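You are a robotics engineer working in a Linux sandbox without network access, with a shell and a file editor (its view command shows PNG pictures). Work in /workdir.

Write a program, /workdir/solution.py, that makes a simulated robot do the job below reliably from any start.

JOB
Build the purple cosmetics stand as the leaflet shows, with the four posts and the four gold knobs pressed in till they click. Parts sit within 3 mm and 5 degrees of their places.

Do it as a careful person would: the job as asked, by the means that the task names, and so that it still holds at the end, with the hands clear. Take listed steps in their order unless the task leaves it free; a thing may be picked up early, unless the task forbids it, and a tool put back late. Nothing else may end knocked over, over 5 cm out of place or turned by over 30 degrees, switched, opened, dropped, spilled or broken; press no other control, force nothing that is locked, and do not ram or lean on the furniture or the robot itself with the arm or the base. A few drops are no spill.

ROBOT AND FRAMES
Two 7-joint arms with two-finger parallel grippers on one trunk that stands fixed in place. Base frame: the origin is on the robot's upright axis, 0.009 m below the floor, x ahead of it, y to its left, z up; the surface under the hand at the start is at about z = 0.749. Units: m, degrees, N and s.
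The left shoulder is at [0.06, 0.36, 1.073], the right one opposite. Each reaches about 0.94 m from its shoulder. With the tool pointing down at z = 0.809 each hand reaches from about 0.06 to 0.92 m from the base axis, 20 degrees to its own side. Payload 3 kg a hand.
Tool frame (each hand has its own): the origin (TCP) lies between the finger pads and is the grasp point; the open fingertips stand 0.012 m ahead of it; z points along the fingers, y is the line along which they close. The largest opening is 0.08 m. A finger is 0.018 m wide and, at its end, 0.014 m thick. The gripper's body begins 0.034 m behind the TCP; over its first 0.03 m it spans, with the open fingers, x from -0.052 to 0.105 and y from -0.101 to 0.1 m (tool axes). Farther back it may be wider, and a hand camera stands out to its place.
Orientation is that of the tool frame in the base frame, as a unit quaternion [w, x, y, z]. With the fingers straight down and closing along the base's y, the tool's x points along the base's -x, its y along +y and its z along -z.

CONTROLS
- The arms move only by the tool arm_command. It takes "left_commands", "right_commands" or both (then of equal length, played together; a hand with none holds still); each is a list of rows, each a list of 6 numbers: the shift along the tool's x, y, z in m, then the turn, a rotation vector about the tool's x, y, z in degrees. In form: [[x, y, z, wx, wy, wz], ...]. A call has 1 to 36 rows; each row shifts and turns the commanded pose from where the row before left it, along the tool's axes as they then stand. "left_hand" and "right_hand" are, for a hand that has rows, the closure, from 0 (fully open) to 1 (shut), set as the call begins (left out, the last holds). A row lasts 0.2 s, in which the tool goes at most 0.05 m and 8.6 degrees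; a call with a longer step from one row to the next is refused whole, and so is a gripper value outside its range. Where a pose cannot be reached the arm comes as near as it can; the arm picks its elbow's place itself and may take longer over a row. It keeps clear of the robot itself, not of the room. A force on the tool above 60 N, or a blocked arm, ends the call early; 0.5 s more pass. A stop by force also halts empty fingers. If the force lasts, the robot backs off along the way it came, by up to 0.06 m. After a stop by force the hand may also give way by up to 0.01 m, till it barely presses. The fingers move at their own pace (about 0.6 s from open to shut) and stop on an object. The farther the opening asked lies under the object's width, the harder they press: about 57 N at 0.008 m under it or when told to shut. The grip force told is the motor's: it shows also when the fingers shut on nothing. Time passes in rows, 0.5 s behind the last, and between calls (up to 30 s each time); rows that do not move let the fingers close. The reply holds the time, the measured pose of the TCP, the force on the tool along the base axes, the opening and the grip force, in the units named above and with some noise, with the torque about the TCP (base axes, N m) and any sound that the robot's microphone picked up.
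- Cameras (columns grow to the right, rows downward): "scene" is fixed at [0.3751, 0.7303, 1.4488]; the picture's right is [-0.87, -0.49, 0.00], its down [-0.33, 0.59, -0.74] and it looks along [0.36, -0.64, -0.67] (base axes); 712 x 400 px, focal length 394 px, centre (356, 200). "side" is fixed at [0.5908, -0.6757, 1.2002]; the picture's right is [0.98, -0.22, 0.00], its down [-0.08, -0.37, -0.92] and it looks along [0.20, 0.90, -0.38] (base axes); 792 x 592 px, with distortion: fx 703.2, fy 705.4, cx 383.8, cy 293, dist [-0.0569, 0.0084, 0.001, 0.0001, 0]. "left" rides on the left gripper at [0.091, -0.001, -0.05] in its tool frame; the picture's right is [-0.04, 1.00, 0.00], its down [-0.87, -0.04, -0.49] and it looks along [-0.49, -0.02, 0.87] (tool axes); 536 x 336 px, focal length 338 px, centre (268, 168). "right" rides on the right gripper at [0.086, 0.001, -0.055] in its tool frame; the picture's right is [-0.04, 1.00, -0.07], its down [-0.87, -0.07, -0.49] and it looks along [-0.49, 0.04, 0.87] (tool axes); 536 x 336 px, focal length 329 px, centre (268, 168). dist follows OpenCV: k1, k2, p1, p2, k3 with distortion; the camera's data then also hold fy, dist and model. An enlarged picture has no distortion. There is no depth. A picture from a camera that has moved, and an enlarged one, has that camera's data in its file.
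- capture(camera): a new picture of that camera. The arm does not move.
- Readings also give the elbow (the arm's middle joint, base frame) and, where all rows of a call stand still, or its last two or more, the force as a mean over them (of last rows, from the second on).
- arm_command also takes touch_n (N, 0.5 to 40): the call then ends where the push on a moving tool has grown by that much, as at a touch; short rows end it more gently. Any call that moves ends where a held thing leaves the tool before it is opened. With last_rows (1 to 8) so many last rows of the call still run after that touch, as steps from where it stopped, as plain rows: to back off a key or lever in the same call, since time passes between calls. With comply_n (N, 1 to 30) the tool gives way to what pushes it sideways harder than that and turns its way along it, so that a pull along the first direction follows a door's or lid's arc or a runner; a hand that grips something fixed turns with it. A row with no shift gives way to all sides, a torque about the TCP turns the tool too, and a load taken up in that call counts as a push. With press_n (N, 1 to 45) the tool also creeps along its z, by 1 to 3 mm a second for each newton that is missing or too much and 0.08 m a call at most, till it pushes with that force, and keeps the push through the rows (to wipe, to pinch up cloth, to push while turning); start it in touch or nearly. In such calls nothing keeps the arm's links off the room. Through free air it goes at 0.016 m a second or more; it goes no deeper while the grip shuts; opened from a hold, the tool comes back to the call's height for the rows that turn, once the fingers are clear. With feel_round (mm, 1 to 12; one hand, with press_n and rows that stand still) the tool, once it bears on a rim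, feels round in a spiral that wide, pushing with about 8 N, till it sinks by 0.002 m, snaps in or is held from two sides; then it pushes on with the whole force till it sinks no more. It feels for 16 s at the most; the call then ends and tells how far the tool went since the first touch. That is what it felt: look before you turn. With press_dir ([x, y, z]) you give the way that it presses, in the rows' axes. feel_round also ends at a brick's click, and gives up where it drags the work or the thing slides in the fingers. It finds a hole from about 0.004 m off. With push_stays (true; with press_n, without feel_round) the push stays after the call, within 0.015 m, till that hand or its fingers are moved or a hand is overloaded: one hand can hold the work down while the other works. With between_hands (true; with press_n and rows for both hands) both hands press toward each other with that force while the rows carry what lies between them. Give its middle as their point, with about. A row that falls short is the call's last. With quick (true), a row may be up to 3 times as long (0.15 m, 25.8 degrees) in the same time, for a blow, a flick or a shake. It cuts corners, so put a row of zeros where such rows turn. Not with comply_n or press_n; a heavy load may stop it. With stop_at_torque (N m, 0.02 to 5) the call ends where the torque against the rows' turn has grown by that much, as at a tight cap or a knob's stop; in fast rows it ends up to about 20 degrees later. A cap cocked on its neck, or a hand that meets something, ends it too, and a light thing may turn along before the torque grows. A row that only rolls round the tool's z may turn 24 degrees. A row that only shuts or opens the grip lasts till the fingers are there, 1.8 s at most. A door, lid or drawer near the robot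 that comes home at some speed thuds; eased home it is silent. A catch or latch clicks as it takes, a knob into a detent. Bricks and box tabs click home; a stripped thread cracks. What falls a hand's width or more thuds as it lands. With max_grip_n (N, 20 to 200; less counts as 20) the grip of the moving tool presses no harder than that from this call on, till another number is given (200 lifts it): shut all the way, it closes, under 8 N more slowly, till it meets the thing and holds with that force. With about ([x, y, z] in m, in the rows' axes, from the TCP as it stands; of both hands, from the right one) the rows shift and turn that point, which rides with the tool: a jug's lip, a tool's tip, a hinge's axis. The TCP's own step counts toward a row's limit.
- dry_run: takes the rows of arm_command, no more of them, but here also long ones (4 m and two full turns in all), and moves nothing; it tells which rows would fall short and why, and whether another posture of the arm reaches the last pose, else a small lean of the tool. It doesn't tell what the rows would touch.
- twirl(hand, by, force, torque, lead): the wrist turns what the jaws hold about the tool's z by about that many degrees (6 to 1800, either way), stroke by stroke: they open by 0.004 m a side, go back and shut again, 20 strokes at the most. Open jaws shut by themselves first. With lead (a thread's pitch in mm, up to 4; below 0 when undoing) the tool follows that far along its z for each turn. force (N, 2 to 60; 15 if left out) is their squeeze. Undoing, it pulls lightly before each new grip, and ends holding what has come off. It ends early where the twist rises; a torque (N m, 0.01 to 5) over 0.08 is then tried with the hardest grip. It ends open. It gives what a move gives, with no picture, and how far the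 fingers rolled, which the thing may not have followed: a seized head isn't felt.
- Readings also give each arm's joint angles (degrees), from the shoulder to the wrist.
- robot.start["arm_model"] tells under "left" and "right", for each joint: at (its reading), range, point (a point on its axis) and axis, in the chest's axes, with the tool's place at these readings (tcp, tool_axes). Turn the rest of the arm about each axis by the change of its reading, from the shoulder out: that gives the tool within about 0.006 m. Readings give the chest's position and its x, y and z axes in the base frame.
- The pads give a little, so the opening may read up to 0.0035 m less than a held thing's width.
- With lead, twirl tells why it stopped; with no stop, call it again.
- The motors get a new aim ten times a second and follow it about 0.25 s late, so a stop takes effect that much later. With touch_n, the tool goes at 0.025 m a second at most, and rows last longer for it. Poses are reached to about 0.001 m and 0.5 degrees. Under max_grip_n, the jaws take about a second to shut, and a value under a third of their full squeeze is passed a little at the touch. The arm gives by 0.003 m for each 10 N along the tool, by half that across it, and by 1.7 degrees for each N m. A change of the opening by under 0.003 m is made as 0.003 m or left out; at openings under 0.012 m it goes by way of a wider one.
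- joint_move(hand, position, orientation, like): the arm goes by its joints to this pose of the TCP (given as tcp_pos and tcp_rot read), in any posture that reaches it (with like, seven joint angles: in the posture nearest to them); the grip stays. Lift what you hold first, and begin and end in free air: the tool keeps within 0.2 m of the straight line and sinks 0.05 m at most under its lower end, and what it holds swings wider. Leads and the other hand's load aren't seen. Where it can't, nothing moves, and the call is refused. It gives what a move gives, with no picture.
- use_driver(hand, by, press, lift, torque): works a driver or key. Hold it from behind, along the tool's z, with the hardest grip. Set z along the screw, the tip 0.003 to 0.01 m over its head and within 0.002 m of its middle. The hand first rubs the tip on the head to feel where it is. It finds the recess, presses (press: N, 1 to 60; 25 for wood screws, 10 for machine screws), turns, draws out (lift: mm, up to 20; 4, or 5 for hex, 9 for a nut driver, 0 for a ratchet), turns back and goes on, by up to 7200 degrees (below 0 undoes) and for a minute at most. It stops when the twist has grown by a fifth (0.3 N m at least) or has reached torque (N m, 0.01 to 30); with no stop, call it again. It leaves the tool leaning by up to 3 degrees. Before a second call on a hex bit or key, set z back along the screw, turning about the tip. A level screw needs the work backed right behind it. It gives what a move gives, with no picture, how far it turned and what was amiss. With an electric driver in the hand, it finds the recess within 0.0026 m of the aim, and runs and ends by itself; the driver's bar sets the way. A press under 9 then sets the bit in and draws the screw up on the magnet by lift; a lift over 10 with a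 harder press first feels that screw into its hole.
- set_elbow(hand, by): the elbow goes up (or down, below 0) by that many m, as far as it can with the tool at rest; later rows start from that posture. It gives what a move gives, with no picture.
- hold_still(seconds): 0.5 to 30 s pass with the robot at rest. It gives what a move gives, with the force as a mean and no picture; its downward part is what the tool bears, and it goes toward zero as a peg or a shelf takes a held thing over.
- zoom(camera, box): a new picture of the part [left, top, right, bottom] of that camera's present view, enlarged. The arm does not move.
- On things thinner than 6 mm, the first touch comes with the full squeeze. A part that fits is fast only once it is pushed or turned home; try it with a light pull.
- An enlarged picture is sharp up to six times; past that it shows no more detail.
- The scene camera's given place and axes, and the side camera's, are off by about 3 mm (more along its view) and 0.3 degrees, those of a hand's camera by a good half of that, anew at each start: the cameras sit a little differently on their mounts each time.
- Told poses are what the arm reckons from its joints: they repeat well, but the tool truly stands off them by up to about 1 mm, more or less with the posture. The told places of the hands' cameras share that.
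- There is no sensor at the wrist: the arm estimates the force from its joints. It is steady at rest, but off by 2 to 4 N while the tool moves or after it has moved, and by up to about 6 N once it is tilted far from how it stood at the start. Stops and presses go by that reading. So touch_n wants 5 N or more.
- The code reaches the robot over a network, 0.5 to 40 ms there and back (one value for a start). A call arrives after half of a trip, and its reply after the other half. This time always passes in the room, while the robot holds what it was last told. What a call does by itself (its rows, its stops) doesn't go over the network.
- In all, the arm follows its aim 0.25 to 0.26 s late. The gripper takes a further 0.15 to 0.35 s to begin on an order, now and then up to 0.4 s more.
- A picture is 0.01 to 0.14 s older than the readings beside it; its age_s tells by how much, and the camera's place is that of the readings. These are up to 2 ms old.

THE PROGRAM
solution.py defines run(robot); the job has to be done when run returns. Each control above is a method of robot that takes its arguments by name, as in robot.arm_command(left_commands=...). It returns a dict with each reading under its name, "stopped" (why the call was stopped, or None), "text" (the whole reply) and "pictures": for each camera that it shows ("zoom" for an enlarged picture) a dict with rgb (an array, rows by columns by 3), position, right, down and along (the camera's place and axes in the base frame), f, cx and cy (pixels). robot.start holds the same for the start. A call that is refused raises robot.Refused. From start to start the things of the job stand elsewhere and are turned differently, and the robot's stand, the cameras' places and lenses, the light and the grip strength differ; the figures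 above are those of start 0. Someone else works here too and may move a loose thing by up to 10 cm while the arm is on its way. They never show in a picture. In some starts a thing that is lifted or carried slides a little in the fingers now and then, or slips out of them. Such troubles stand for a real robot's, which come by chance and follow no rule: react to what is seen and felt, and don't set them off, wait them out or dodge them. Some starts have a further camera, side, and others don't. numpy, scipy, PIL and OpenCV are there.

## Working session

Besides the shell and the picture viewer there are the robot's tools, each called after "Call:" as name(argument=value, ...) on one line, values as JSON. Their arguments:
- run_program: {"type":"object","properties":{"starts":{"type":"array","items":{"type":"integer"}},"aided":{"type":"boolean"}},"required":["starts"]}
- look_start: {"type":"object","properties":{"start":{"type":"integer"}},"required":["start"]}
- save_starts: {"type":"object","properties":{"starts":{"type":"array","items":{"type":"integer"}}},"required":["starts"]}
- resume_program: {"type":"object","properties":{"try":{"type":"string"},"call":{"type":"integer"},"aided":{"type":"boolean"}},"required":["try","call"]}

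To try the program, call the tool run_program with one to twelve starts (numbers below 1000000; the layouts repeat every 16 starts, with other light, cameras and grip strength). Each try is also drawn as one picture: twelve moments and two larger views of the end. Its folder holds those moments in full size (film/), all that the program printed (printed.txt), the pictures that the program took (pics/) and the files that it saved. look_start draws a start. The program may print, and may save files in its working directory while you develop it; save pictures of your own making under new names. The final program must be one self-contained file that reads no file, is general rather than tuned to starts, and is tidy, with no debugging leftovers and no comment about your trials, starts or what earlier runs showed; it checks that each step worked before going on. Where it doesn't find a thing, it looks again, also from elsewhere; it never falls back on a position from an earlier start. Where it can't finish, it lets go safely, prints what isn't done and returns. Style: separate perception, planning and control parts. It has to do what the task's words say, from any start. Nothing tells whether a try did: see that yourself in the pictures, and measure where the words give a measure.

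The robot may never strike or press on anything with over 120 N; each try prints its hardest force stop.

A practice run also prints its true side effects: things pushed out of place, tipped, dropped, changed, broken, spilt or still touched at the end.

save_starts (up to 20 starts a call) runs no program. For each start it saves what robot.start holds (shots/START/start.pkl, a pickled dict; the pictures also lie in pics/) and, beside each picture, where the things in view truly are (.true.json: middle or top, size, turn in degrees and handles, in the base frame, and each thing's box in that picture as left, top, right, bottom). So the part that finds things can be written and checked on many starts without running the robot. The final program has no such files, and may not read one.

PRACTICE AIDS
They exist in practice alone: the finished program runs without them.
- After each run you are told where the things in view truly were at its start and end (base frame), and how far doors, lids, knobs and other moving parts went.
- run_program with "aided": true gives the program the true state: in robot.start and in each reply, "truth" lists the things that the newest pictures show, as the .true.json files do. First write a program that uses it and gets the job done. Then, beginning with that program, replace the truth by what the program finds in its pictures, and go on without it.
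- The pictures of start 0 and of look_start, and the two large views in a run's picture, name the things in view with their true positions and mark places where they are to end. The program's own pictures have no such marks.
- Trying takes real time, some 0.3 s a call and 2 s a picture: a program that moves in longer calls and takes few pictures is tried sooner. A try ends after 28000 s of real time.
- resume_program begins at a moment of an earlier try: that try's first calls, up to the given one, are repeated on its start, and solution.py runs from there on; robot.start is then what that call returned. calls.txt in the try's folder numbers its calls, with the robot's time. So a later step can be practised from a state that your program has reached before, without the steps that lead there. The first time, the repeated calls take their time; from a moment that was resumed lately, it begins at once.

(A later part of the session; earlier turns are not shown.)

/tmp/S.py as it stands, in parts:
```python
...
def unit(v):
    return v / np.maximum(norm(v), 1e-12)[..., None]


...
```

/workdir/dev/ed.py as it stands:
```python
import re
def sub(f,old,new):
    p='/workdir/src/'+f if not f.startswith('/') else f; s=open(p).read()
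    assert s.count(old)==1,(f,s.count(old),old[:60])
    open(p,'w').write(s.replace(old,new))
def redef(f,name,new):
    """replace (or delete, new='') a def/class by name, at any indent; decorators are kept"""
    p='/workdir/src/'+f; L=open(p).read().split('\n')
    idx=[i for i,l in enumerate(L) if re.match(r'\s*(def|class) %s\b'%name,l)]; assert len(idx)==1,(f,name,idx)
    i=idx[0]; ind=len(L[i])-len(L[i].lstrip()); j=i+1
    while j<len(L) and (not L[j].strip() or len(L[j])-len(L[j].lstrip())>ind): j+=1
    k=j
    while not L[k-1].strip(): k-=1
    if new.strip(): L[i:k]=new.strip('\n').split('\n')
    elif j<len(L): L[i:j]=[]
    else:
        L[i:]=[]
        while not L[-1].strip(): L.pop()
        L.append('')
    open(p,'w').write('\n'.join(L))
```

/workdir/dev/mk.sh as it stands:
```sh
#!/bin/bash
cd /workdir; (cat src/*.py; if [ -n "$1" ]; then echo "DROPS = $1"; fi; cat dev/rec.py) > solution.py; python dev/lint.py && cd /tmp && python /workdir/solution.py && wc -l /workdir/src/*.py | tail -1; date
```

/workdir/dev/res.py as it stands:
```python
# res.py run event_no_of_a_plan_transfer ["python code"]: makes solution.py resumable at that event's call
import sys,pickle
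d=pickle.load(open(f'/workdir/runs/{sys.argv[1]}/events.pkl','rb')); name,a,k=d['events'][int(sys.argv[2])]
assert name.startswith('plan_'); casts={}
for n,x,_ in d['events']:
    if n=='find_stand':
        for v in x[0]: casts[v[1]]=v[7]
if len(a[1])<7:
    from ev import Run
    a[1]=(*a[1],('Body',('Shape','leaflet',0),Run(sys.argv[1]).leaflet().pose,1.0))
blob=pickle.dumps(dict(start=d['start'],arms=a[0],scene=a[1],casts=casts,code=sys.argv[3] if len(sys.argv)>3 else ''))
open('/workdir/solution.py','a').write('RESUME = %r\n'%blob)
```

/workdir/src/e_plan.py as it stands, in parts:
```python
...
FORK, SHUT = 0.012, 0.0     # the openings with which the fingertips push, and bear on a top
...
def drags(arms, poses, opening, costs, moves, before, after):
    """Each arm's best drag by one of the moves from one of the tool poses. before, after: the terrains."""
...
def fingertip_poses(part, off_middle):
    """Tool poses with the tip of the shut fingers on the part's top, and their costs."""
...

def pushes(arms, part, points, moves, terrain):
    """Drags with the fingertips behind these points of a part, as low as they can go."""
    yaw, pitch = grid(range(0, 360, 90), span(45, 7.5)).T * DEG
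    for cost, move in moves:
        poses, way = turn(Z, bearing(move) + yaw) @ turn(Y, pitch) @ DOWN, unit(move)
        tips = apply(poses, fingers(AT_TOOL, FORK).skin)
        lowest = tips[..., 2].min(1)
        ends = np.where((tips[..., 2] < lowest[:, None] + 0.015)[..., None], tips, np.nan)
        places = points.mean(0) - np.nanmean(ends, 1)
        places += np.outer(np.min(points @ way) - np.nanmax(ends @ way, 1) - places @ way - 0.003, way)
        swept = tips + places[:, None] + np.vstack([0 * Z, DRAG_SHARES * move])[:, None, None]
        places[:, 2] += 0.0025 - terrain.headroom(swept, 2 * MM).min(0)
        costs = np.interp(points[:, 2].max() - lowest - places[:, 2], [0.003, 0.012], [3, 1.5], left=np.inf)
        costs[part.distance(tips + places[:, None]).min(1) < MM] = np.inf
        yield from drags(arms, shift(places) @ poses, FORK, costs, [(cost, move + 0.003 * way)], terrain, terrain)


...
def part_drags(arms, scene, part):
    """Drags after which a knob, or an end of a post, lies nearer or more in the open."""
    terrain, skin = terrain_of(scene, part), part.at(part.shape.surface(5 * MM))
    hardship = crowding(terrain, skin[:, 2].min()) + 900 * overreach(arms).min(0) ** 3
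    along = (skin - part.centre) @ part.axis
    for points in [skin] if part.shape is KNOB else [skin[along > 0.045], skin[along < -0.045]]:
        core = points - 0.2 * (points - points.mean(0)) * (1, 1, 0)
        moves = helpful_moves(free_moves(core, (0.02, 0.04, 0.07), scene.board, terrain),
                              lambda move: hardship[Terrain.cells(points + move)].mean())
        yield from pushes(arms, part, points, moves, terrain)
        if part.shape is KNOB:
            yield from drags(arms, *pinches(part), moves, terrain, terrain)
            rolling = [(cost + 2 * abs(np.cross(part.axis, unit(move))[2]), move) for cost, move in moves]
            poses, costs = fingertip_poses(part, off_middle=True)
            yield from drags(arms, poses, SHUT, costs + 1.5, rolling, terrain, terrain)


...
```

```bash
cd /workdir/dev; python - <<'E'
from ed import *
sub('e_plan.py','''            rolling = [(cost + 2 * abs(np.cross(part.axis, unit(move))[2]), move) for cost, move in moves]
            poses, costs = fingertip_poses(part, off_middle=True)
            yield from drags(arms, poses, SHUT, costs + 1.5, rolling, terrain, terrain)
''','''            yield from rubs(arms, part, moves, terrain)
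''')
sub('e_plan.py','''def pushes(arms, part''','''def rubs(arms, knob, moves, terrain):
    """Drags with the fingertips on top of a knob. If it lies, it is only rolled, or it would take a shelf along."""
    poses, costs = fingertip_poses(knob, off_middle=True)
    moves = [(cost, move) for cost, move in moves if abs(knob.axis @ unit(move)) < 0.2]
    return drags(arms, poses, SHUT, costs + 1.5 + 3 * np.sin(knob.tilt), moves, terrain, terrain)


def pushes(arms, part''')
E
cd ..; dev/mk.sh && (cd dev; python res.py 037_start3209 90 "$(cat traytest.py; echo 'setup(b,6,1)')"; nohup sh -c 'for s in 1 4 9 10 11 16 19 26 34 41 42 45 47; do python dropsim.py $s $((s+1)) t; done; python dropsim.py 49 75 t' > /tmp/dt0.txt 2>&1 &)
```

```text
  2406 total
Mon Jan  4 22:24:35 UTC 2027
```

Call:
resume_program(try="037_start3209", call=389)

```text
start 3209: the program ran to its end; ended at 1462 s after 244 calls; force stops 0; side effects: none; picture: runs/043_start3209/film.png
truly, at the start (base frame, m): bottom shelf middle [0.621, -0.102, 0.775], turned -4.0 degrees; top shelf middle [0.662, 0.211, 0.775], turned 143.0 degrees; stand post middle [0.692, -0.24, 0.836], turned 58.0 degrees; stand post middle [0.8, -0.235, 0.836], turned -25.0 degrees; stand post middle [0.695, -0.32, 0.836], turned -125.0 degrees; stand post middle [0.797, -0.308, 0.836], turned -89.0 degrees; post knob middle [0.632, -0.343, 0.771], turned 78.0 degrees; post knob middle [0.547, -0.216, 0.771], turned -129.0 degrees; post knob middle [0.586, -0.25, 0.771], turned 50.0 degrees; post knob middle [0.824, -0.326, 0.771], turned 162.0 degrees; stand board middle [0.724, -0.065, 0.758], turned -92.0 degrees
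truly, at the end (base frame, m): bottom shelf middle [0.671, -0.081, 0.775], turned -5.0 degrees; top shelf middle [0.671, -0.082, 0.902], turned 175.0 degrees; stand post middle [0.762, -0.149, 0.852], turned 70.0 degrees; stand post middle [0.773, -0.033, 0.852], turned -28.0 degrees; stand post middle [0.579, -0.014, 0.852], turned -92.0 degrees; stand post middle [0.568, -0.13, 0.852], turned -74.0 degrees; post knob middle [0.579, -0.014, 0.932], turned 57.0 degrees; post knob middle [0.762, -0.149, 0.932], turned -179.0 degrees; post knob middle [0.694, -0.042, 0.901], turned -81.0 degrees; post knob middle [0.568, -0.13, 0.932], turned -109.0 degrees; hair oil box middle [0.819, -0.752, 0.761], turned -69.0 degrees; perfume box middle [0.707, -0.788, 0.762], turned -115.0 degrees
TEST DROP [-18. -38.  45.] 44
TEST DROP [-18. -38.  45.] 172
Setback: no hand can take a knob as it lies.
Setback: no hand can take a knob as it lies.
Setback: no hand can take a knob as it lies.
Setback: no hand can take a knob as it lies.
Setback: no hand can take a knob as it lies.
Setback: no hand can take a knob as it lies.
Setback: no hand can take a knob as it lies.
Setback: no hand can take a knob as it lies.
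```

```bash
cd /workdir; pgrep -af dropsim; tail -30 /tmp/dt0.txt; wc -l src/*.py; ls; ls runs 2>/dev/null | tail -5
```

```text
1 t ok 85s t90 gap94 board[-22, 76] r0.76 in[-68. -42.] nudgeR/l0/40mm nudgeR/l0/40mm Lk*:6.6/l0 Rk:1.7/l30
4 t ok 13s t90 gap103 board[11, -106] r0.68 in[19. 31.] nudgeR/l15/40mm nudgeK/l8/20mm Rk:5.5/l31
9 t ok 44s t90 gap103 board[-3, -45] r0.69 in[-38.  42.] nudgeR/l15/40mm Rk*:6.8/l0 Rk:1.7/l30
10 t FAIL 6s t90 gap98 board[-48, 59] r0.81 in[71. 41.] nudgeR/l30/20mm <no hand can take a knob as it lies>
11 t FAIL 5s t90 gap90 board[70, -113] r0.63 in[-75. -35.] nudgeR/l15/20mm <no hand can take a knob as it lies>
16 t FAIL 2s t90 gap97 board[-34, 80] r0.79 in[74. 19.] <no hand can take a knob as it lies>
19 t ok 57s t90 gap94 board[-45, -46] r0.65 in[-70.  41.] nudgeR/l0/40mm nudgeR/l0/20mm Lk*:8.1/l17 Lk:1.8/l30
26 t ok 53s t90 gap95 board[70, -77] r0.58 in[-78.  28.] nudgeR/l15/40mm Rk*:8.3/l17 Rk:1.7/l30
34 t FAIL 2s t90 gap91 board[-17, 68] r0.77 in[61. 42.] <no hand can take a knob as it lies>
41 t ok 14s t90 gap99 board[73, -52] r0.68 in[75. 37.] nudgeR/l15/40mm nudgeR/l0/40mm Lk:4.9/l31
42 t FAIL 12s t90 gap98 board[101, 39] r0.76 in[ 81. -24.] nudgeR/l15/20mm nudgeR/l15/20mm <no hand can take a knob as it lies>
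45 t FAIL 2s t90 gap100 board[-11, -19] r0.76 in[-21. -26.] <no hand can take a knob as it lies>
47 t FAIL 11s t90 gap98 board[-22, -128] r0.63 in[-57. -42.] nudgeR/l15/20mm nudgeR/l0/20mm <no hand can take a knob as it lies>
49 t ok 70s t90 gap93 board[-83, -39] r0.70 in[ 69. -41.] nudgeR/l15/40mm nudgeK/l0/20mm Rk*:7.0/l8 Rk:1.8/l30
50 t ok 86s t90 gap97 board[-72, -111] r0.61 in[-80. -25.] nudgeR/l15/40mm nudgeK/l15/20mm Lk*:6.4/l15 Lk:1.7/l30
51 t ok 13s t90 gap103 board[5, -19] r0.68 in[ 15. -24.] nudgeR/l15/40mm nudgeK/l0/20mm Lk:5.1/l30
52 t ok 104s t180 gap98 board[-63, -56] r0.71 in[ 63. -31.] nudgeR/l0/40mm Rk*:9.0/l30 Lk:1.8/l30
53 t FAIL 2s t151 gap90 board[93, -22] r0.71 in[ 77. -31.] <no hand can take a knob as it lies>
54 t ok 62s t180 gap96 board[30, 3] r0.71 in[-13. -41.] nudgeR/l15/40mm Lk*:10.1/l30 Lk:2.2/l30
   349 src/a_geometry.py
   270 src/b_fit.py
   367 src/c_find.py
   209 src/d_motion.py
   453 src/e_plan.py
   201 src/f_control.py
   557 src/g_task.py
  2406 total
bak
dev
pics
runs
shots
solution.py
src
start0
039_start3209
040_start3210
041_start3209
042_start3209
043_start3209
```

```bash
cd /workdir; cat src/g_task.py
```

```text
# ======================================================================================================
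# Task: getting about and looking
# ======================================================================================================

CLOSE, WIDE = (0.3, 0.4, 0.52), (0.48, 0.6)       # distances to look from
SEEN = 0.4                                        # the least quality of a fit that counts


class Bench:
    """The two arms over the table, and what they have seen of it."""

    def __init__(self, robot):
        self.link = Link(robot)
        self.arms = [Arm(self.link, side) for side in ("left", "right")]
        self.scene = None
        self.in_doubt = True        # whether things may be elsewhere than the scene has them
        self.confirmed = []         # the loose parts that were seen closely, and not touched since

    def other(self, arm):
        return self.arms[arm is self.arms[0]]

    def nearest(self, body):
        return min(self.arms, key=lambda arm: norm(arm.kinematics.shoulder - body.centre))

    def terrain(self, arm):
        """What the arm has to stay over.

        Till the table is found it keeps about as high as it began; in doubt, over all parts if it can get that high.
        """
        if not self.scene:
            return Terrain(min(origin(either.kinematics.tool)[2] for either in self.arms) - 0.044)
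        known = terrain_of(self.scene)
        if self.in_doubt:
            wary = Terrain(np.maximum(known.height, top_of(self.scene.board) + TALLEST))
            if np.isfinite(rising_strain(arm.kinematics, arm.pose[None], arm.opening, arm.load, wary)[0]):
                return wary
        return known

    def travel(self, arm, goal, make_way=True):
        """Brings the tool as close over the goal as is safe to travel. Returns whether there was a way."""
        self.unwind(arm)
        ways = route(arm, goal, self.terrain(arm), self.other(arm).envelope)
        if ways is None:
            return make_way and self.park(self.other(arm)) and self.travel(arm, goal, make_way=False)
        stopped = arm.follow([arm.kinematics.way(arm.pose), ways[0]], ways)
        self.other(arm).check_load(stopped)
        if stopped:
            raise Setback(f"the {arm.side} arm was {stopped}")
        self.unwind(arm)
        arm.settle(tool_pose(ways[-1]), within=0.012)
        return True

    def unwind(self, arm):
        """The shoulder's joints wind up against each other over many moves; where there is room, this undoes it."""
        kinematics, joints = arm.kinematics, np.radians(arm.reading("joint angles"))
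        wanted = kinematics.solve(arm.pose[None])[0][0]
        if np.abs(joints - wanted)[:3].max() > 35 * DEG:
            sway = kinematics.forward(np.linspace(joints, wanted, 12))[0]
            if (lift_needed(kinematics, sway, arm.opening, arm.load, self.terrain(arm)).max() < 0.01
                    and gap_between(kinematics.envelope(sway), self.other(arm).envelope).min() > ARM_MARGIN):
                with suppress(Setback):
                    arm.take_posture(wanted)

    def reach(self, arm, goal):
        if not self.travel(arm, goal):
            raise Setback(f"there is no clear way for the {arm.side} arm")

    def rise(self, arm):
        lift, = lift_needed(arm.kinematics, arm.pose[None], arm.opening, arm.load, self.terrain(arm), 0.008)
        if lift > 0:
            arm.glide(shift(lift * Z) @ arm.pose, pace=0.012)

    def park(self, arm):
        parking = arm.kinematics.parking
        return arm.off(parking) < 0.02 or self.travel(arm, parking, make_way=False)

    def picture(self, arm, focus=None):
        other = self.other(arm)
        view = arm.picture(focus)
        return replace(view, screens=view.screens + [hand(other.pose, other.opening)])

    def look(self, arm, aims, distances, subjects, earlier, focus=None):
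        """A view of the subjects (see viewpoints) from the best place that the arm can get to."""
        other = self.other(arm)
        subjects = [(points, [hand(other.pose, other.opening), *hiding]) for points, hiding in subjects]
        for pose in viewpoints(arm, aims, distances, subjects, earlier, self.terrain(arm), other.envelope)[:6]:
            if arm.off(pose) < MM or self.travel(arm, pose, make_way=False):
                break
        return self.picture(arm, focus)

    def close_views(self, arms, subjects, views=()):
        """The views given, and an enlarged one of the subjects by each of the arms."""
        points, views = np.concatenate([points for points, _ in subjects]), list(views)
        middle = (points.min(0) + points.max(0)) / 2
        for arm in arms:
            views.append(self.look(arm, [middle], CLOSE, subjects, views, widened(points)))
        return views

    def crossed_views(self, arm, subjects):
        """A view of the subjects by this arm from where it is, and as many more as it takes to tell depth."""
        views, other = [self.picture(arm, widened(np.concatenate([points for points, _ in subjects])))], self.other(arm)
        for viewer in (other, other if arm.load else arm, other):
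            view = self.close_views([viewer], subjects, views)[-1]
            if all(norm(view.eye - earlier.eye) > 0.02 for earlier in views):
                views.append(view)
            if all(seen_in_depth(points, views, hiding) for points, hiding in subjects):
                break
        return views

    def wide_views(self, earlier):
        """One more view of the table by each arm, of what the earlier ones show least."""
        if self.scene:
            middle, hiding = self.scene.board.pose @ shift(0.02 * Z), self.scene.bodies()
        else:
            middle, hiding = shift([0.74, 0, TABLE_HEIGHTS.mean()]) @ turn(Z, -np.pi / 2), []
        area = apply(middle, grid(span(0.48, 0.04), span(0.21, 0.03), [0]))
        aims = apply(middle, grid(span(0.24, 0.12), [0], [0]))
        views = list(earlier)
        for arm in sorted(self.arms, key=lambda arm: origin(arm.pose)[2]):
            if not arm.load and arm.opening < FULL_OPENING - 0.005:
                arm.open_to(FULL_OPENING)
            view = self.look(arm, aims, WIDE, [(area, hiding)], views)
            views.append(replace(view, screens=view.screens + [a.load.moved(a.pose) for a in self.arms if a.load]))
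        return views

    def get_bearings(self):
        """Finds the shelves and the board, and on them the kit's size and how the cameras sit and tint."""
        views, shelves = self.wide_views([]), []
        while len(shelves) < 2:
            if len(views) >= 8:
                raise Setback("the two shelves are not to be seen")
            views = self.wide_views(views)
            shelves = find_shelves(views, [shelf_level(views)], 1.0, 2)
        bottom, top = name_shelves(shelves, views)
        for arm in self.arms:
            own = [view for view in views if view.source == arm.side]
            arm.cast = colour_cast(own, bottom.at(grid(span(0.15, 0.01), span(0.11, 0.01), [0])), shelves)
            for view in own:
                view.cast = arm.cast
        board = find_board(views, origin(bottom.pose)[2], bottom.scale, shelves)
        leaflet = board and find_leaflet(views, board, shelves)
        if not leaflet:
            raise Setback("the board with the leaflet behind it is not to be seen")
        self.scene = Scene(board, leaflet, bottom, [top])
        for arm in self.arms:
            self.park(self.other(arm))
            views += self.close_views([arm] * 4, [(thinned(bottom.skin, 60), [])])
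        fit = refine(bottom, views, freedom(scale=0.02), 0.008, [top], mount_doubt=MOUNT_DOUBT)
        board = find_board(fit.views[:-8], origin(fit.body.pose)[2], fit.body.scale, shelves)
        if not board or fit.quality < SEEN:
            self.scene = None
            raise Setback("the close views of the bottom shelf do not agree")
        for arm in self.arms:
            errors = fit.camera_errors[[view.source == arm.side for view in views]]
            arm.mount_error = arm.mount_error @ small_motion(errors.mean(0))
        self.scene = Scene(board, leaflet, levelled(fit.body, board), [top])

    def survey(self):
        """Finds all the parts anew; while some are missing it looks again from other places."""
        if not self.scene:
            self.get_bearings()
        held = [arm.load.shape for arm in self.arms if arm.load]
        views, dismissed, scene = self.wide_views([]), [], None
        while len(views) < 10 and (not scene or any(scene.lacks(shape, held) > 0 for shape in (POST, TOP, KNOB))):
            views = self.wide_views(views)
            scene = find_stand(views, self.scene, held)
            if scene:
                self.scene = scene
                self.find_loose_parts(views, held, dismissed)
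        if not scene:
            raise Setback("the bottom shelf is not to be seen")
        self.in_doubt, self.confirmed = False, [part for part in self.confirmed if part in scene.loose]

    def find_loose_parts(self, views, held, dismissed):
        """Adds the posts and knobs to the scene. Only standing posts are plain from afar."""
        scene = self.scene
        for shape, find in ((POST, standing_posts), (POST, fallen_posts), (KNOB, likely_knobs)):
            wanted = scene.lacks(shape, held)
            guesses = find(views, scene)[:wanted + 2] if wanted > 0 else []
            for guess in sorted(guesses, key=lambda guess: not same_part(guess, self.confirmed)):
                if scene.lacks(shape, held) > 0 and not same_part(guess, dismissed + scene.loose):
                    part = guess if find is standing_posts else same_part(guess, self.confirmed) or self.inspect(guess)
                    (scene.loose if part else dismissed).append(part or guess)

    def inspect(self, guess):
        """A post or knob as close views show it, or None if there is none."""
        others, views = self.scene.bodies(), []
        nearest = self.nearest(guess)
        for arms in ([nearest, nearest], [self.other(nearest), nearest]):
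            views = self.close_views(arms, [(thinned(guess.skin, 60), others)], views)
            fit = fit_closely(guess, views, self.scene.board, others)
            if not SEEN - 0.1 < fit.quality < SEEN + 0.22 and seen_in_depth(guess.skin, views, others):
                break
        if fit.quality < SEEN or not apart_from([fit], others) or not has_colour(fit.body, views, others):
            return None
        self.confirmed.append(squared(fit.body, self.scene.board))
        return self.confirmed[-1]

    def look_again(self, arm, part):
        """A loose part as this arm sees it from where it is, or from elsewhere if it is hidden from there."""
        others, views = self.scene.bodies(part), [self.picture(arm, widened(part.skin))]
        if views[0].shows(part.skin, others).mean() < 0.4:
            views = self.close_views([self.other(arm), arm], [(thinned(part.skin, 60), others)])
        fit = track(part, views, others, freedom(height=1e-6, tilt=1e-6, yaw=4 * DEG))
        if fit.quality < SEEN or norm(fit.body.centre - part.centre) > 0.008:
            raise Setback(f"the {part.shape.name} is not where it was")
        return fit.body

    def view_seat(self, arm, seat, part):
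        """Looks at a part at or over a seat, and fits the stand anew unless the hand hides it.

        Returns the views, set right by the stand, the seat's part as it is to end in them, and the bodies around.
        """
        scene = self.scene
        base = scene.seat(TOP_SEAT) if seat > TOP_SEAT else scene.bottom
        around = scene.bodies(TOP_SEAT if seat > TOP_SEAT else base, seat)
        rims = base.skin[norm((base.skin - origin(scene.seat(seat).pose))[:, :2]) < (0.02 if part.shape.round else 1)]
        subjects = (thinned(part.skin, 60), [base, *around]), (thinned(rims, 60), [part, *around])
        views = self.crossed_views(arm, subjects)
        if sum(len(outline(base, view, [part, *around]).local) for view in views) < 100:
            return views, scene.seat(seat), [base, *around]
        fit = track(base, views, [part, *around], freedom(height=0.5 * MM, tilt=1e-6, yaw=3 * DEG))
        if fit.quality < SEEN:
            raise Setback("the stand is not where it was")
        motion = fit.body.pose @ inverse(base.pose)
        seen = fit.views, scene.seat(seat).moved(motion), [fit.body, *around]
        scene.bottom = levelled(scene.bottom.moved(motion), scene.board)
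        return seen


# ======================================================================================================
# Task: the leaflet's steps
# ======================================================================================================

PRESS_N = 50
ENTRY = {POST: 0.016, TOP: 0.042, KNOB: 0.01}       # how far over its place a part begins to go on
HOVER = 0.013                                       # how far over that it is lined up
PROUD = 0.75 * MM                                   # a knob that stands higher than this may not be fast
CLICKS = len(SEATS) - 1                             # all but the top shelf click
PATIENCE = 40                                       # steps to get one more part home; a failed one counts thrice


class Builder(Bench):
    """Takes the leaflet's steps one by one; after a setback it looks at everything anew and goes on from there."""

    def __init__(self, robot):
        super().__init__(robot)
        self.transfer = None        # that of the part in hand
        self.aim = None             # the arm and the tool pose that the present step works with
        self.site = None            # where the bottom shelf is to go
        self.site_ready = False
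        self.clicked = set()
        self.silent_presses = Counter()

    def approach(self, arm, part, pose):
        """Takes a last look at a part from close by. Returns the tool pose, set right for where the part is."""
        if not self.travel(arm, pose @ shift(-(0.06 if part.shape.round else 0.15) * Z)):
            self.reach(arm, pose)
        return motion_between(part, self.look_again(arm, part).pose) @ pose

    def descend(self, arm, pose):
        self.reach(arm, pose)
        if arm.lower(pose) > 0.003:
            raise Setback(f"the {arm.side} hand met something on its way down")

    def fetch(self, transfer):
        arm, part, scene = transfer.arm, transfer.part, self.scene
        self.confirmed = [body for body in self.confirmed if body is not part]
        self.aim = arm, transfer.grasp
        arm.open_to(transfer.hold.opening)
        self.descend(arm, self.approach(arm, part, transfer.grasp))
        arm.grip()
        if not -0.004 < arm.opening - transfer.hold.width < 0.0025 or arm.opening < 1.5 * MM:
            arm.open_to(transfer.hold.opening)
            raise Setback(f"the {arm.side} hand did not get hold of the {part.shape.name}")
        arm.load, self.transfer = part.moved(inverse(transfer.grasp)), transfer
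        if part is scene.bottom:
            scene.bottom = None
        else:
            scene.loose.remove(part)
        self.rise(arm)

    def release(self, arm):
        arm.open_to(self.transfer.hold.opening)
        self.rise(arm)

    def deliver(self, arm):
        """Brings the held part to its goal; if that can't be done as it is held now, to a place to rest."""
        planned = self.transfer.goal
        goal = self.carry(arm, [planned] if planned.seat is None else seat_goals(self.scene))
        pose = self.line_up(arm, goal) if goal else None
        if pose is None:
            self.shun_aim()
            self.put_aside(arm)
        elif goal.seat is None:
            self.set_down(arm, pose)
        else:
            self.insert(arm, pose, goal.seat)

    def carry(self, arm, goals):
        """Brings the held part over the best of the goals. Returns that one, or None if it can get to none."""
        if not goals:
            return None
        cost, pose, goal = best_placing(arm, arm.load, self.transfer.hold, goals, terrain_of(self.scene))
        self.aim = arm, pose
        return goal if np.isfinite(cost) and self.travel(arm, pose) else None

    def put_aside(self, arm):
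        """Sets the held part down at a free place; by touch alone if it can't be seen how it is held."""
        goal = self.carry(arm, resting_goals([arm], self.scene, arm.load.moved(arm.pose)))
        if not goal:
            raise Setback(f"there is nowhere to put the {arm.load.shape.name}")
        pose = self.line_up(arm, goal)
        if pose is None:
            self.set_down(arm, motion_between(arm.load.moved(arm.pose), goal.pose) @ arm.pose, leeway=0.05)
        else:
            self.set_down(arm, pose)

    def sight_load(self, arm, goal):
        """Sees how the part lies in the fingers and where its goal is.

        Returns the tool's pose with the part there, or None if the part can't be made out.
        """
        part = arm.load.moved(arm.pose)
        if goal.seat is None:
            target, around = goal, self.scene.bodies()
            views = self.crossed_views(arm, [(thinned(part.skin, 60), around)])
        else:
            views, target, around = self.view_seat(arm, goal.seat, part)
        fit = fit_in_hand(part, arm.pose, views, around)
        if fit.quality < SEEN:
            return None
        arm.load = part.moved(inverse(arm.pose) @ motion_between(part, fit.body.pose))
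        return motion_between(fit.body, target.pose) @ arm.pose

    def line_up(self, arm, goal):
        """Steers the held part by sight to just over its goal.

        Returns the tool's pose with the part there, or None if it has slid so that it takes a new plan.
        """
        height = HOVER + (0 if goal.seat is None else ENTRY[arm.load.shape])
        for _ in range(5):
            pose = self.sight_load(arm, goal)
            if pose is None:
                return None
            hover = shift(height * Z) @ pose
            if arm.off(hover) < 0.006:
                return pose
            if arm.off(shift(arm.height_over(pose) * Z) @ pose) > 0.01:
                if np.isinf(pose_costs(arm.kinematics, pose[None], arm.opening, self.terrain(arm), arm.load)[0]):
                    return None
                self.reach(arm, pose)
            if arm.lower(hover) > 0.004:
                raise Setback(f"something is in the way of the {arm.load.shape.name}")
        raise Setback(f"the {arm.load.shape.name} does not stay over its place")

    def set_down(self, arm, pose, leeway=0.006):
        if arm.lower(shift(-0.001 * Z) @ pose) > leeway:
            raise Setback(f"something is in the way of the {arm.load.shape.name}")
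        part = arm.load.moved(pose)
        if part.shape is BOTTOM:
            self.scene.bottom = part
        else:
            self.scene.loose.append(part)
        self.release(arm)
        self.in_doubt = True

    def insert(self, arm, home, seat):
        """Puts the held part, which is lined up over its seat, on it and presses it home."""
        shape = arm.load.shape
        unloaded, clicks = arm.force(), self.link.clicks
        on_rim = 0.7 * ENTRY[shape]
        if all(arm.lower(home) > on_rim for _ in range(2)):
            arm.feel_for_hole()
            if arm.height_over(home) > on_rim and self.link.clicks == clicks:
                raise Setback(f"the {shape.name} does not go onto its seat")
        if shape is TOP:
            arm.press(unloaded, 25 if arm.height_over(home) > 0.002 else 4, origin(home)[2] - 0.006)
        elif self.link.clicks == clicks:
            arm.press(unloaded, PRESS_N if lean_of(home) < 20 * DEG else 12, origin(home)[2] - 0.002)
        self.scene.seated.add(seat)
        if self.link.clicks > clicks:
            self.clicked.add(seat)
        self.release(arm)
        self.check_seat(arm, seat)

    def check_seat(self, arm, seat):
        views, expected, around = self.view_seat(arm, seat, self.scene.seat(seat))
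        fit = refine(expected, views, freedom(tilt=2 * DEG, yaw=2 * DEG), 0.004, around)
        if fit.quality < SEEN or norm(fit.body.centre - expected.centre) > 0.0025:
            raise Setback(f"the {expected.shape.name} does not look seated")
        if seat in KNOB_SEATS and (fit.body.centre - expected.centre)[2] > PROUD:
            self.clicked.discard(seat)

    def press_home(self, seat):
        """Presses a part that is on its seat, but has not clicked, with the fingertips."""
        plan = plan_press(self.arms, self.scene, seat)
        if not plan:
            raise Setback(f"no hand reaches the {SEATS[seat][0].name} on its seat")
        arm, pose = self.aim = plan
        arm.open_to(SHUT)
        self.reach(arm, shift(0.03 * Z) @ pose)
        unloaded, clicks = arm.force(), self.link.clicks
        arm.lower(pose)
        if self.link.clicks == clicks:
            arm.press(unloaded, PRESS_N + 5 * self.silent_presses[seat], origin(pose)[2] - 0.005)
        if self.link.clicks > clicks:
            self.clicked.add(seat)
        elif abs(arm.height_over(pose)) < 0.0035:
            self.silent_presses[seat] += 1
        self.rise(arm)
        self.check_seat(arm, seat)

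    def prepare_site(self):
        """Step 1: the bottom shelf lies flat on the board, in reach, with room to take the knobs around it."""
        scene, transfer = self.scene, None
        if self.site is None or norm(origin(self.site - scene.bottom.pose)) > 0.008:
            sites = building_sites(self.arms, scene)
            if sites and not np.allclose(sites[0].pose, scene.bottom.pose, atol=1e-3):
                transfer = plan_transfer(self.arms, scene, scene.bottom, sites[:12] + sites[12::20])
            self.site = transfer.goal.pose if transfer else scene.bottom.pose
        transfer = plan_clearing(self.arms, scene, self.site) or transfer
        if transfer:
            self.fetch(transfer)
        else:
            self.site_ready = True

    def fetch_next(self):
        """Takes a loose part of the present step: fallen ones first, while there is a choice of seats."""
        scene, goals = self.scene, seat_goals(self.scene)
        shape = SEATS[goals[0].seat][0]
        parts = sorted((body for body in scene.loose if body.shape is shape),
                       key=lambda body: norm(self.nearest(body).kinematics.shoulder - body.centre))
        if not parts:
            raise Setback(f"a {shape.name} is not to be found")
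        for plan, part in sorted(product((plan_transfer, plan_relay), parts), key=lambda way: way[1].tilt < 30 * DEG):
            transfer = plan(self.arms, scene, part, goals)
            if transfer:
                return self.fetch(transfer)
        for part in parts if shape.round else ():
            drag = plan_drag(self.arms, scene, part)
            if drag:
                return self.drag(drag)
        raise Setback(f"no hand can take a {shape.name} as it lies")

    def drag(self, drag):
        """Slides a thing along, so that a part which can't be taken comes free."""
        arm, self.confirmed = drag.arm, []
        self.aim = arm, drag.start
        arm.open_to(drag.opening)
        start = self.approach(arm, drag.part, drag.start) if drag.part else drag.start
        self.park(self.other(arm))
        self.descend(arm, start)
        if drag.opening == SHUT:
            arm.glide(shift(-0.002 * Z) @ arm.pose)
        elif drag.opening > FORK:
            arm.grip()
        arm.glide(shift(drag.move) @ arm.pose, pace=0.003, touch_n=TOUCH_N)
        if drag.opening == FORK:
            arm.glide(shift(-0.005 * unit(drag.move)) @ arm.pose)
        elif drag.opening > FORK:
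            arm.open_to(drag.opening)
        self.in_doubt = True

    def step(self):
        """Does the next thing that is needed."""
        holder = next((arm for arm in self.arms if arm.load), None)
        if self.in_doubt:
            for arm in self.arms:
                self.rise(arm)
            self.survey()
        elif holder:
            self.deliver(holder)
        elif not self.site_ready:
            self.prepare_site()
        elif self.scene.seated - self.scene.home:
            self.press_home(min(self.scene.seated - self.scene.home))
        else:
            self.fetch_next()
        self.take_stock()

    def take_stock(self):
        """A part is home once it has clicked, or has twice borne the full force without going any deeper.

        If clicks are missing in the end, each knob is pressed once more, and with it its post.
        """
        scene, presses = self.scene, self.silent_presses
        self.clicked &= scene.seated
        scene.home = {seat for seat in scene.seated if seat in self.clicked or seat == TOP_SEAT or presses[seat] >= 2}
        if len(scene.home) == len(SEATS) and self.link.clicks < CLICKS:
            scene.home -= {seat for seat in KNOB_SEATS if not presses[seat]}

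    def undone(self):
        return [shape.name for n, (shape, _) in enumerate(SEATS) if not self.scene or n not in self.scene.home]

    def let_go(self, arm):
        """As a last resort, lowers what the hand still holds till it touches, and opens."""
        if arm.load:
            arm.lower(shift((origin(self.scene.board.pose) - origin(arm.pose)) * Z) @ arm.pose)
            self.release(arm)

    def withdraw(self):
        """Parks both arms; one may have to wait for the other."""
        for action, arm in product((self.rise, self.park, self.park), self.arms):
            self.attempt(action, arm)

    def stand_clear(self):
        """Leaves the hands empty and away from the work."""
        for arm in self.arms:
            if arm.load:
                self.attempt(self.put_aside, arm)
                self.attempt(self.let_go, arm)
        self.withdraw()

    def shun_aim(self):
        if self.aim:
            arm, pose = self.aim
            arm.kinematics.shunned.append(pose)

    def attempt(self, action, *arguments):
        """Returns whether the action went as planned. Pictures that leave nothing to compute with are a setback too."""
        self.aim = None
        try:
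            action(*arguments)
        except (Setback, ValueError) as setback:
            print(f"Setback: {setback}.")
            self.in_doubt = True
            self.shun_aim()
            return False
        return True

    def report(self):
        missing = ", ".join(f"{count} x {name}" for name, count in Counter(self.undone()).items())
        if missing:
            return f"Not done; still to be put on and pressed home: {missing}."
        if self.link.clicks < CLICKS:
            return f"All parts are on and were pressed hard, but only {self.link.clicks} of {CLICKS} clicked."
        return "The stand is built."

    def build(self):
        steps = Counter()
        try:
            while (left := len(self.undone())) and steps[left] < (PATIENCE if self.scene else PATIENCE / 4):
                was_in_doubt = self.in_doubt
                worked = self.attempt(self.step)
                steps[left] += 1 if worked else 3
                if was_in_doubt and not worked:
                    self.withdraw()
        finally:
            self.stand_clear()
            print(self.report())


def run(robot):
    Builder(robot).build()
```

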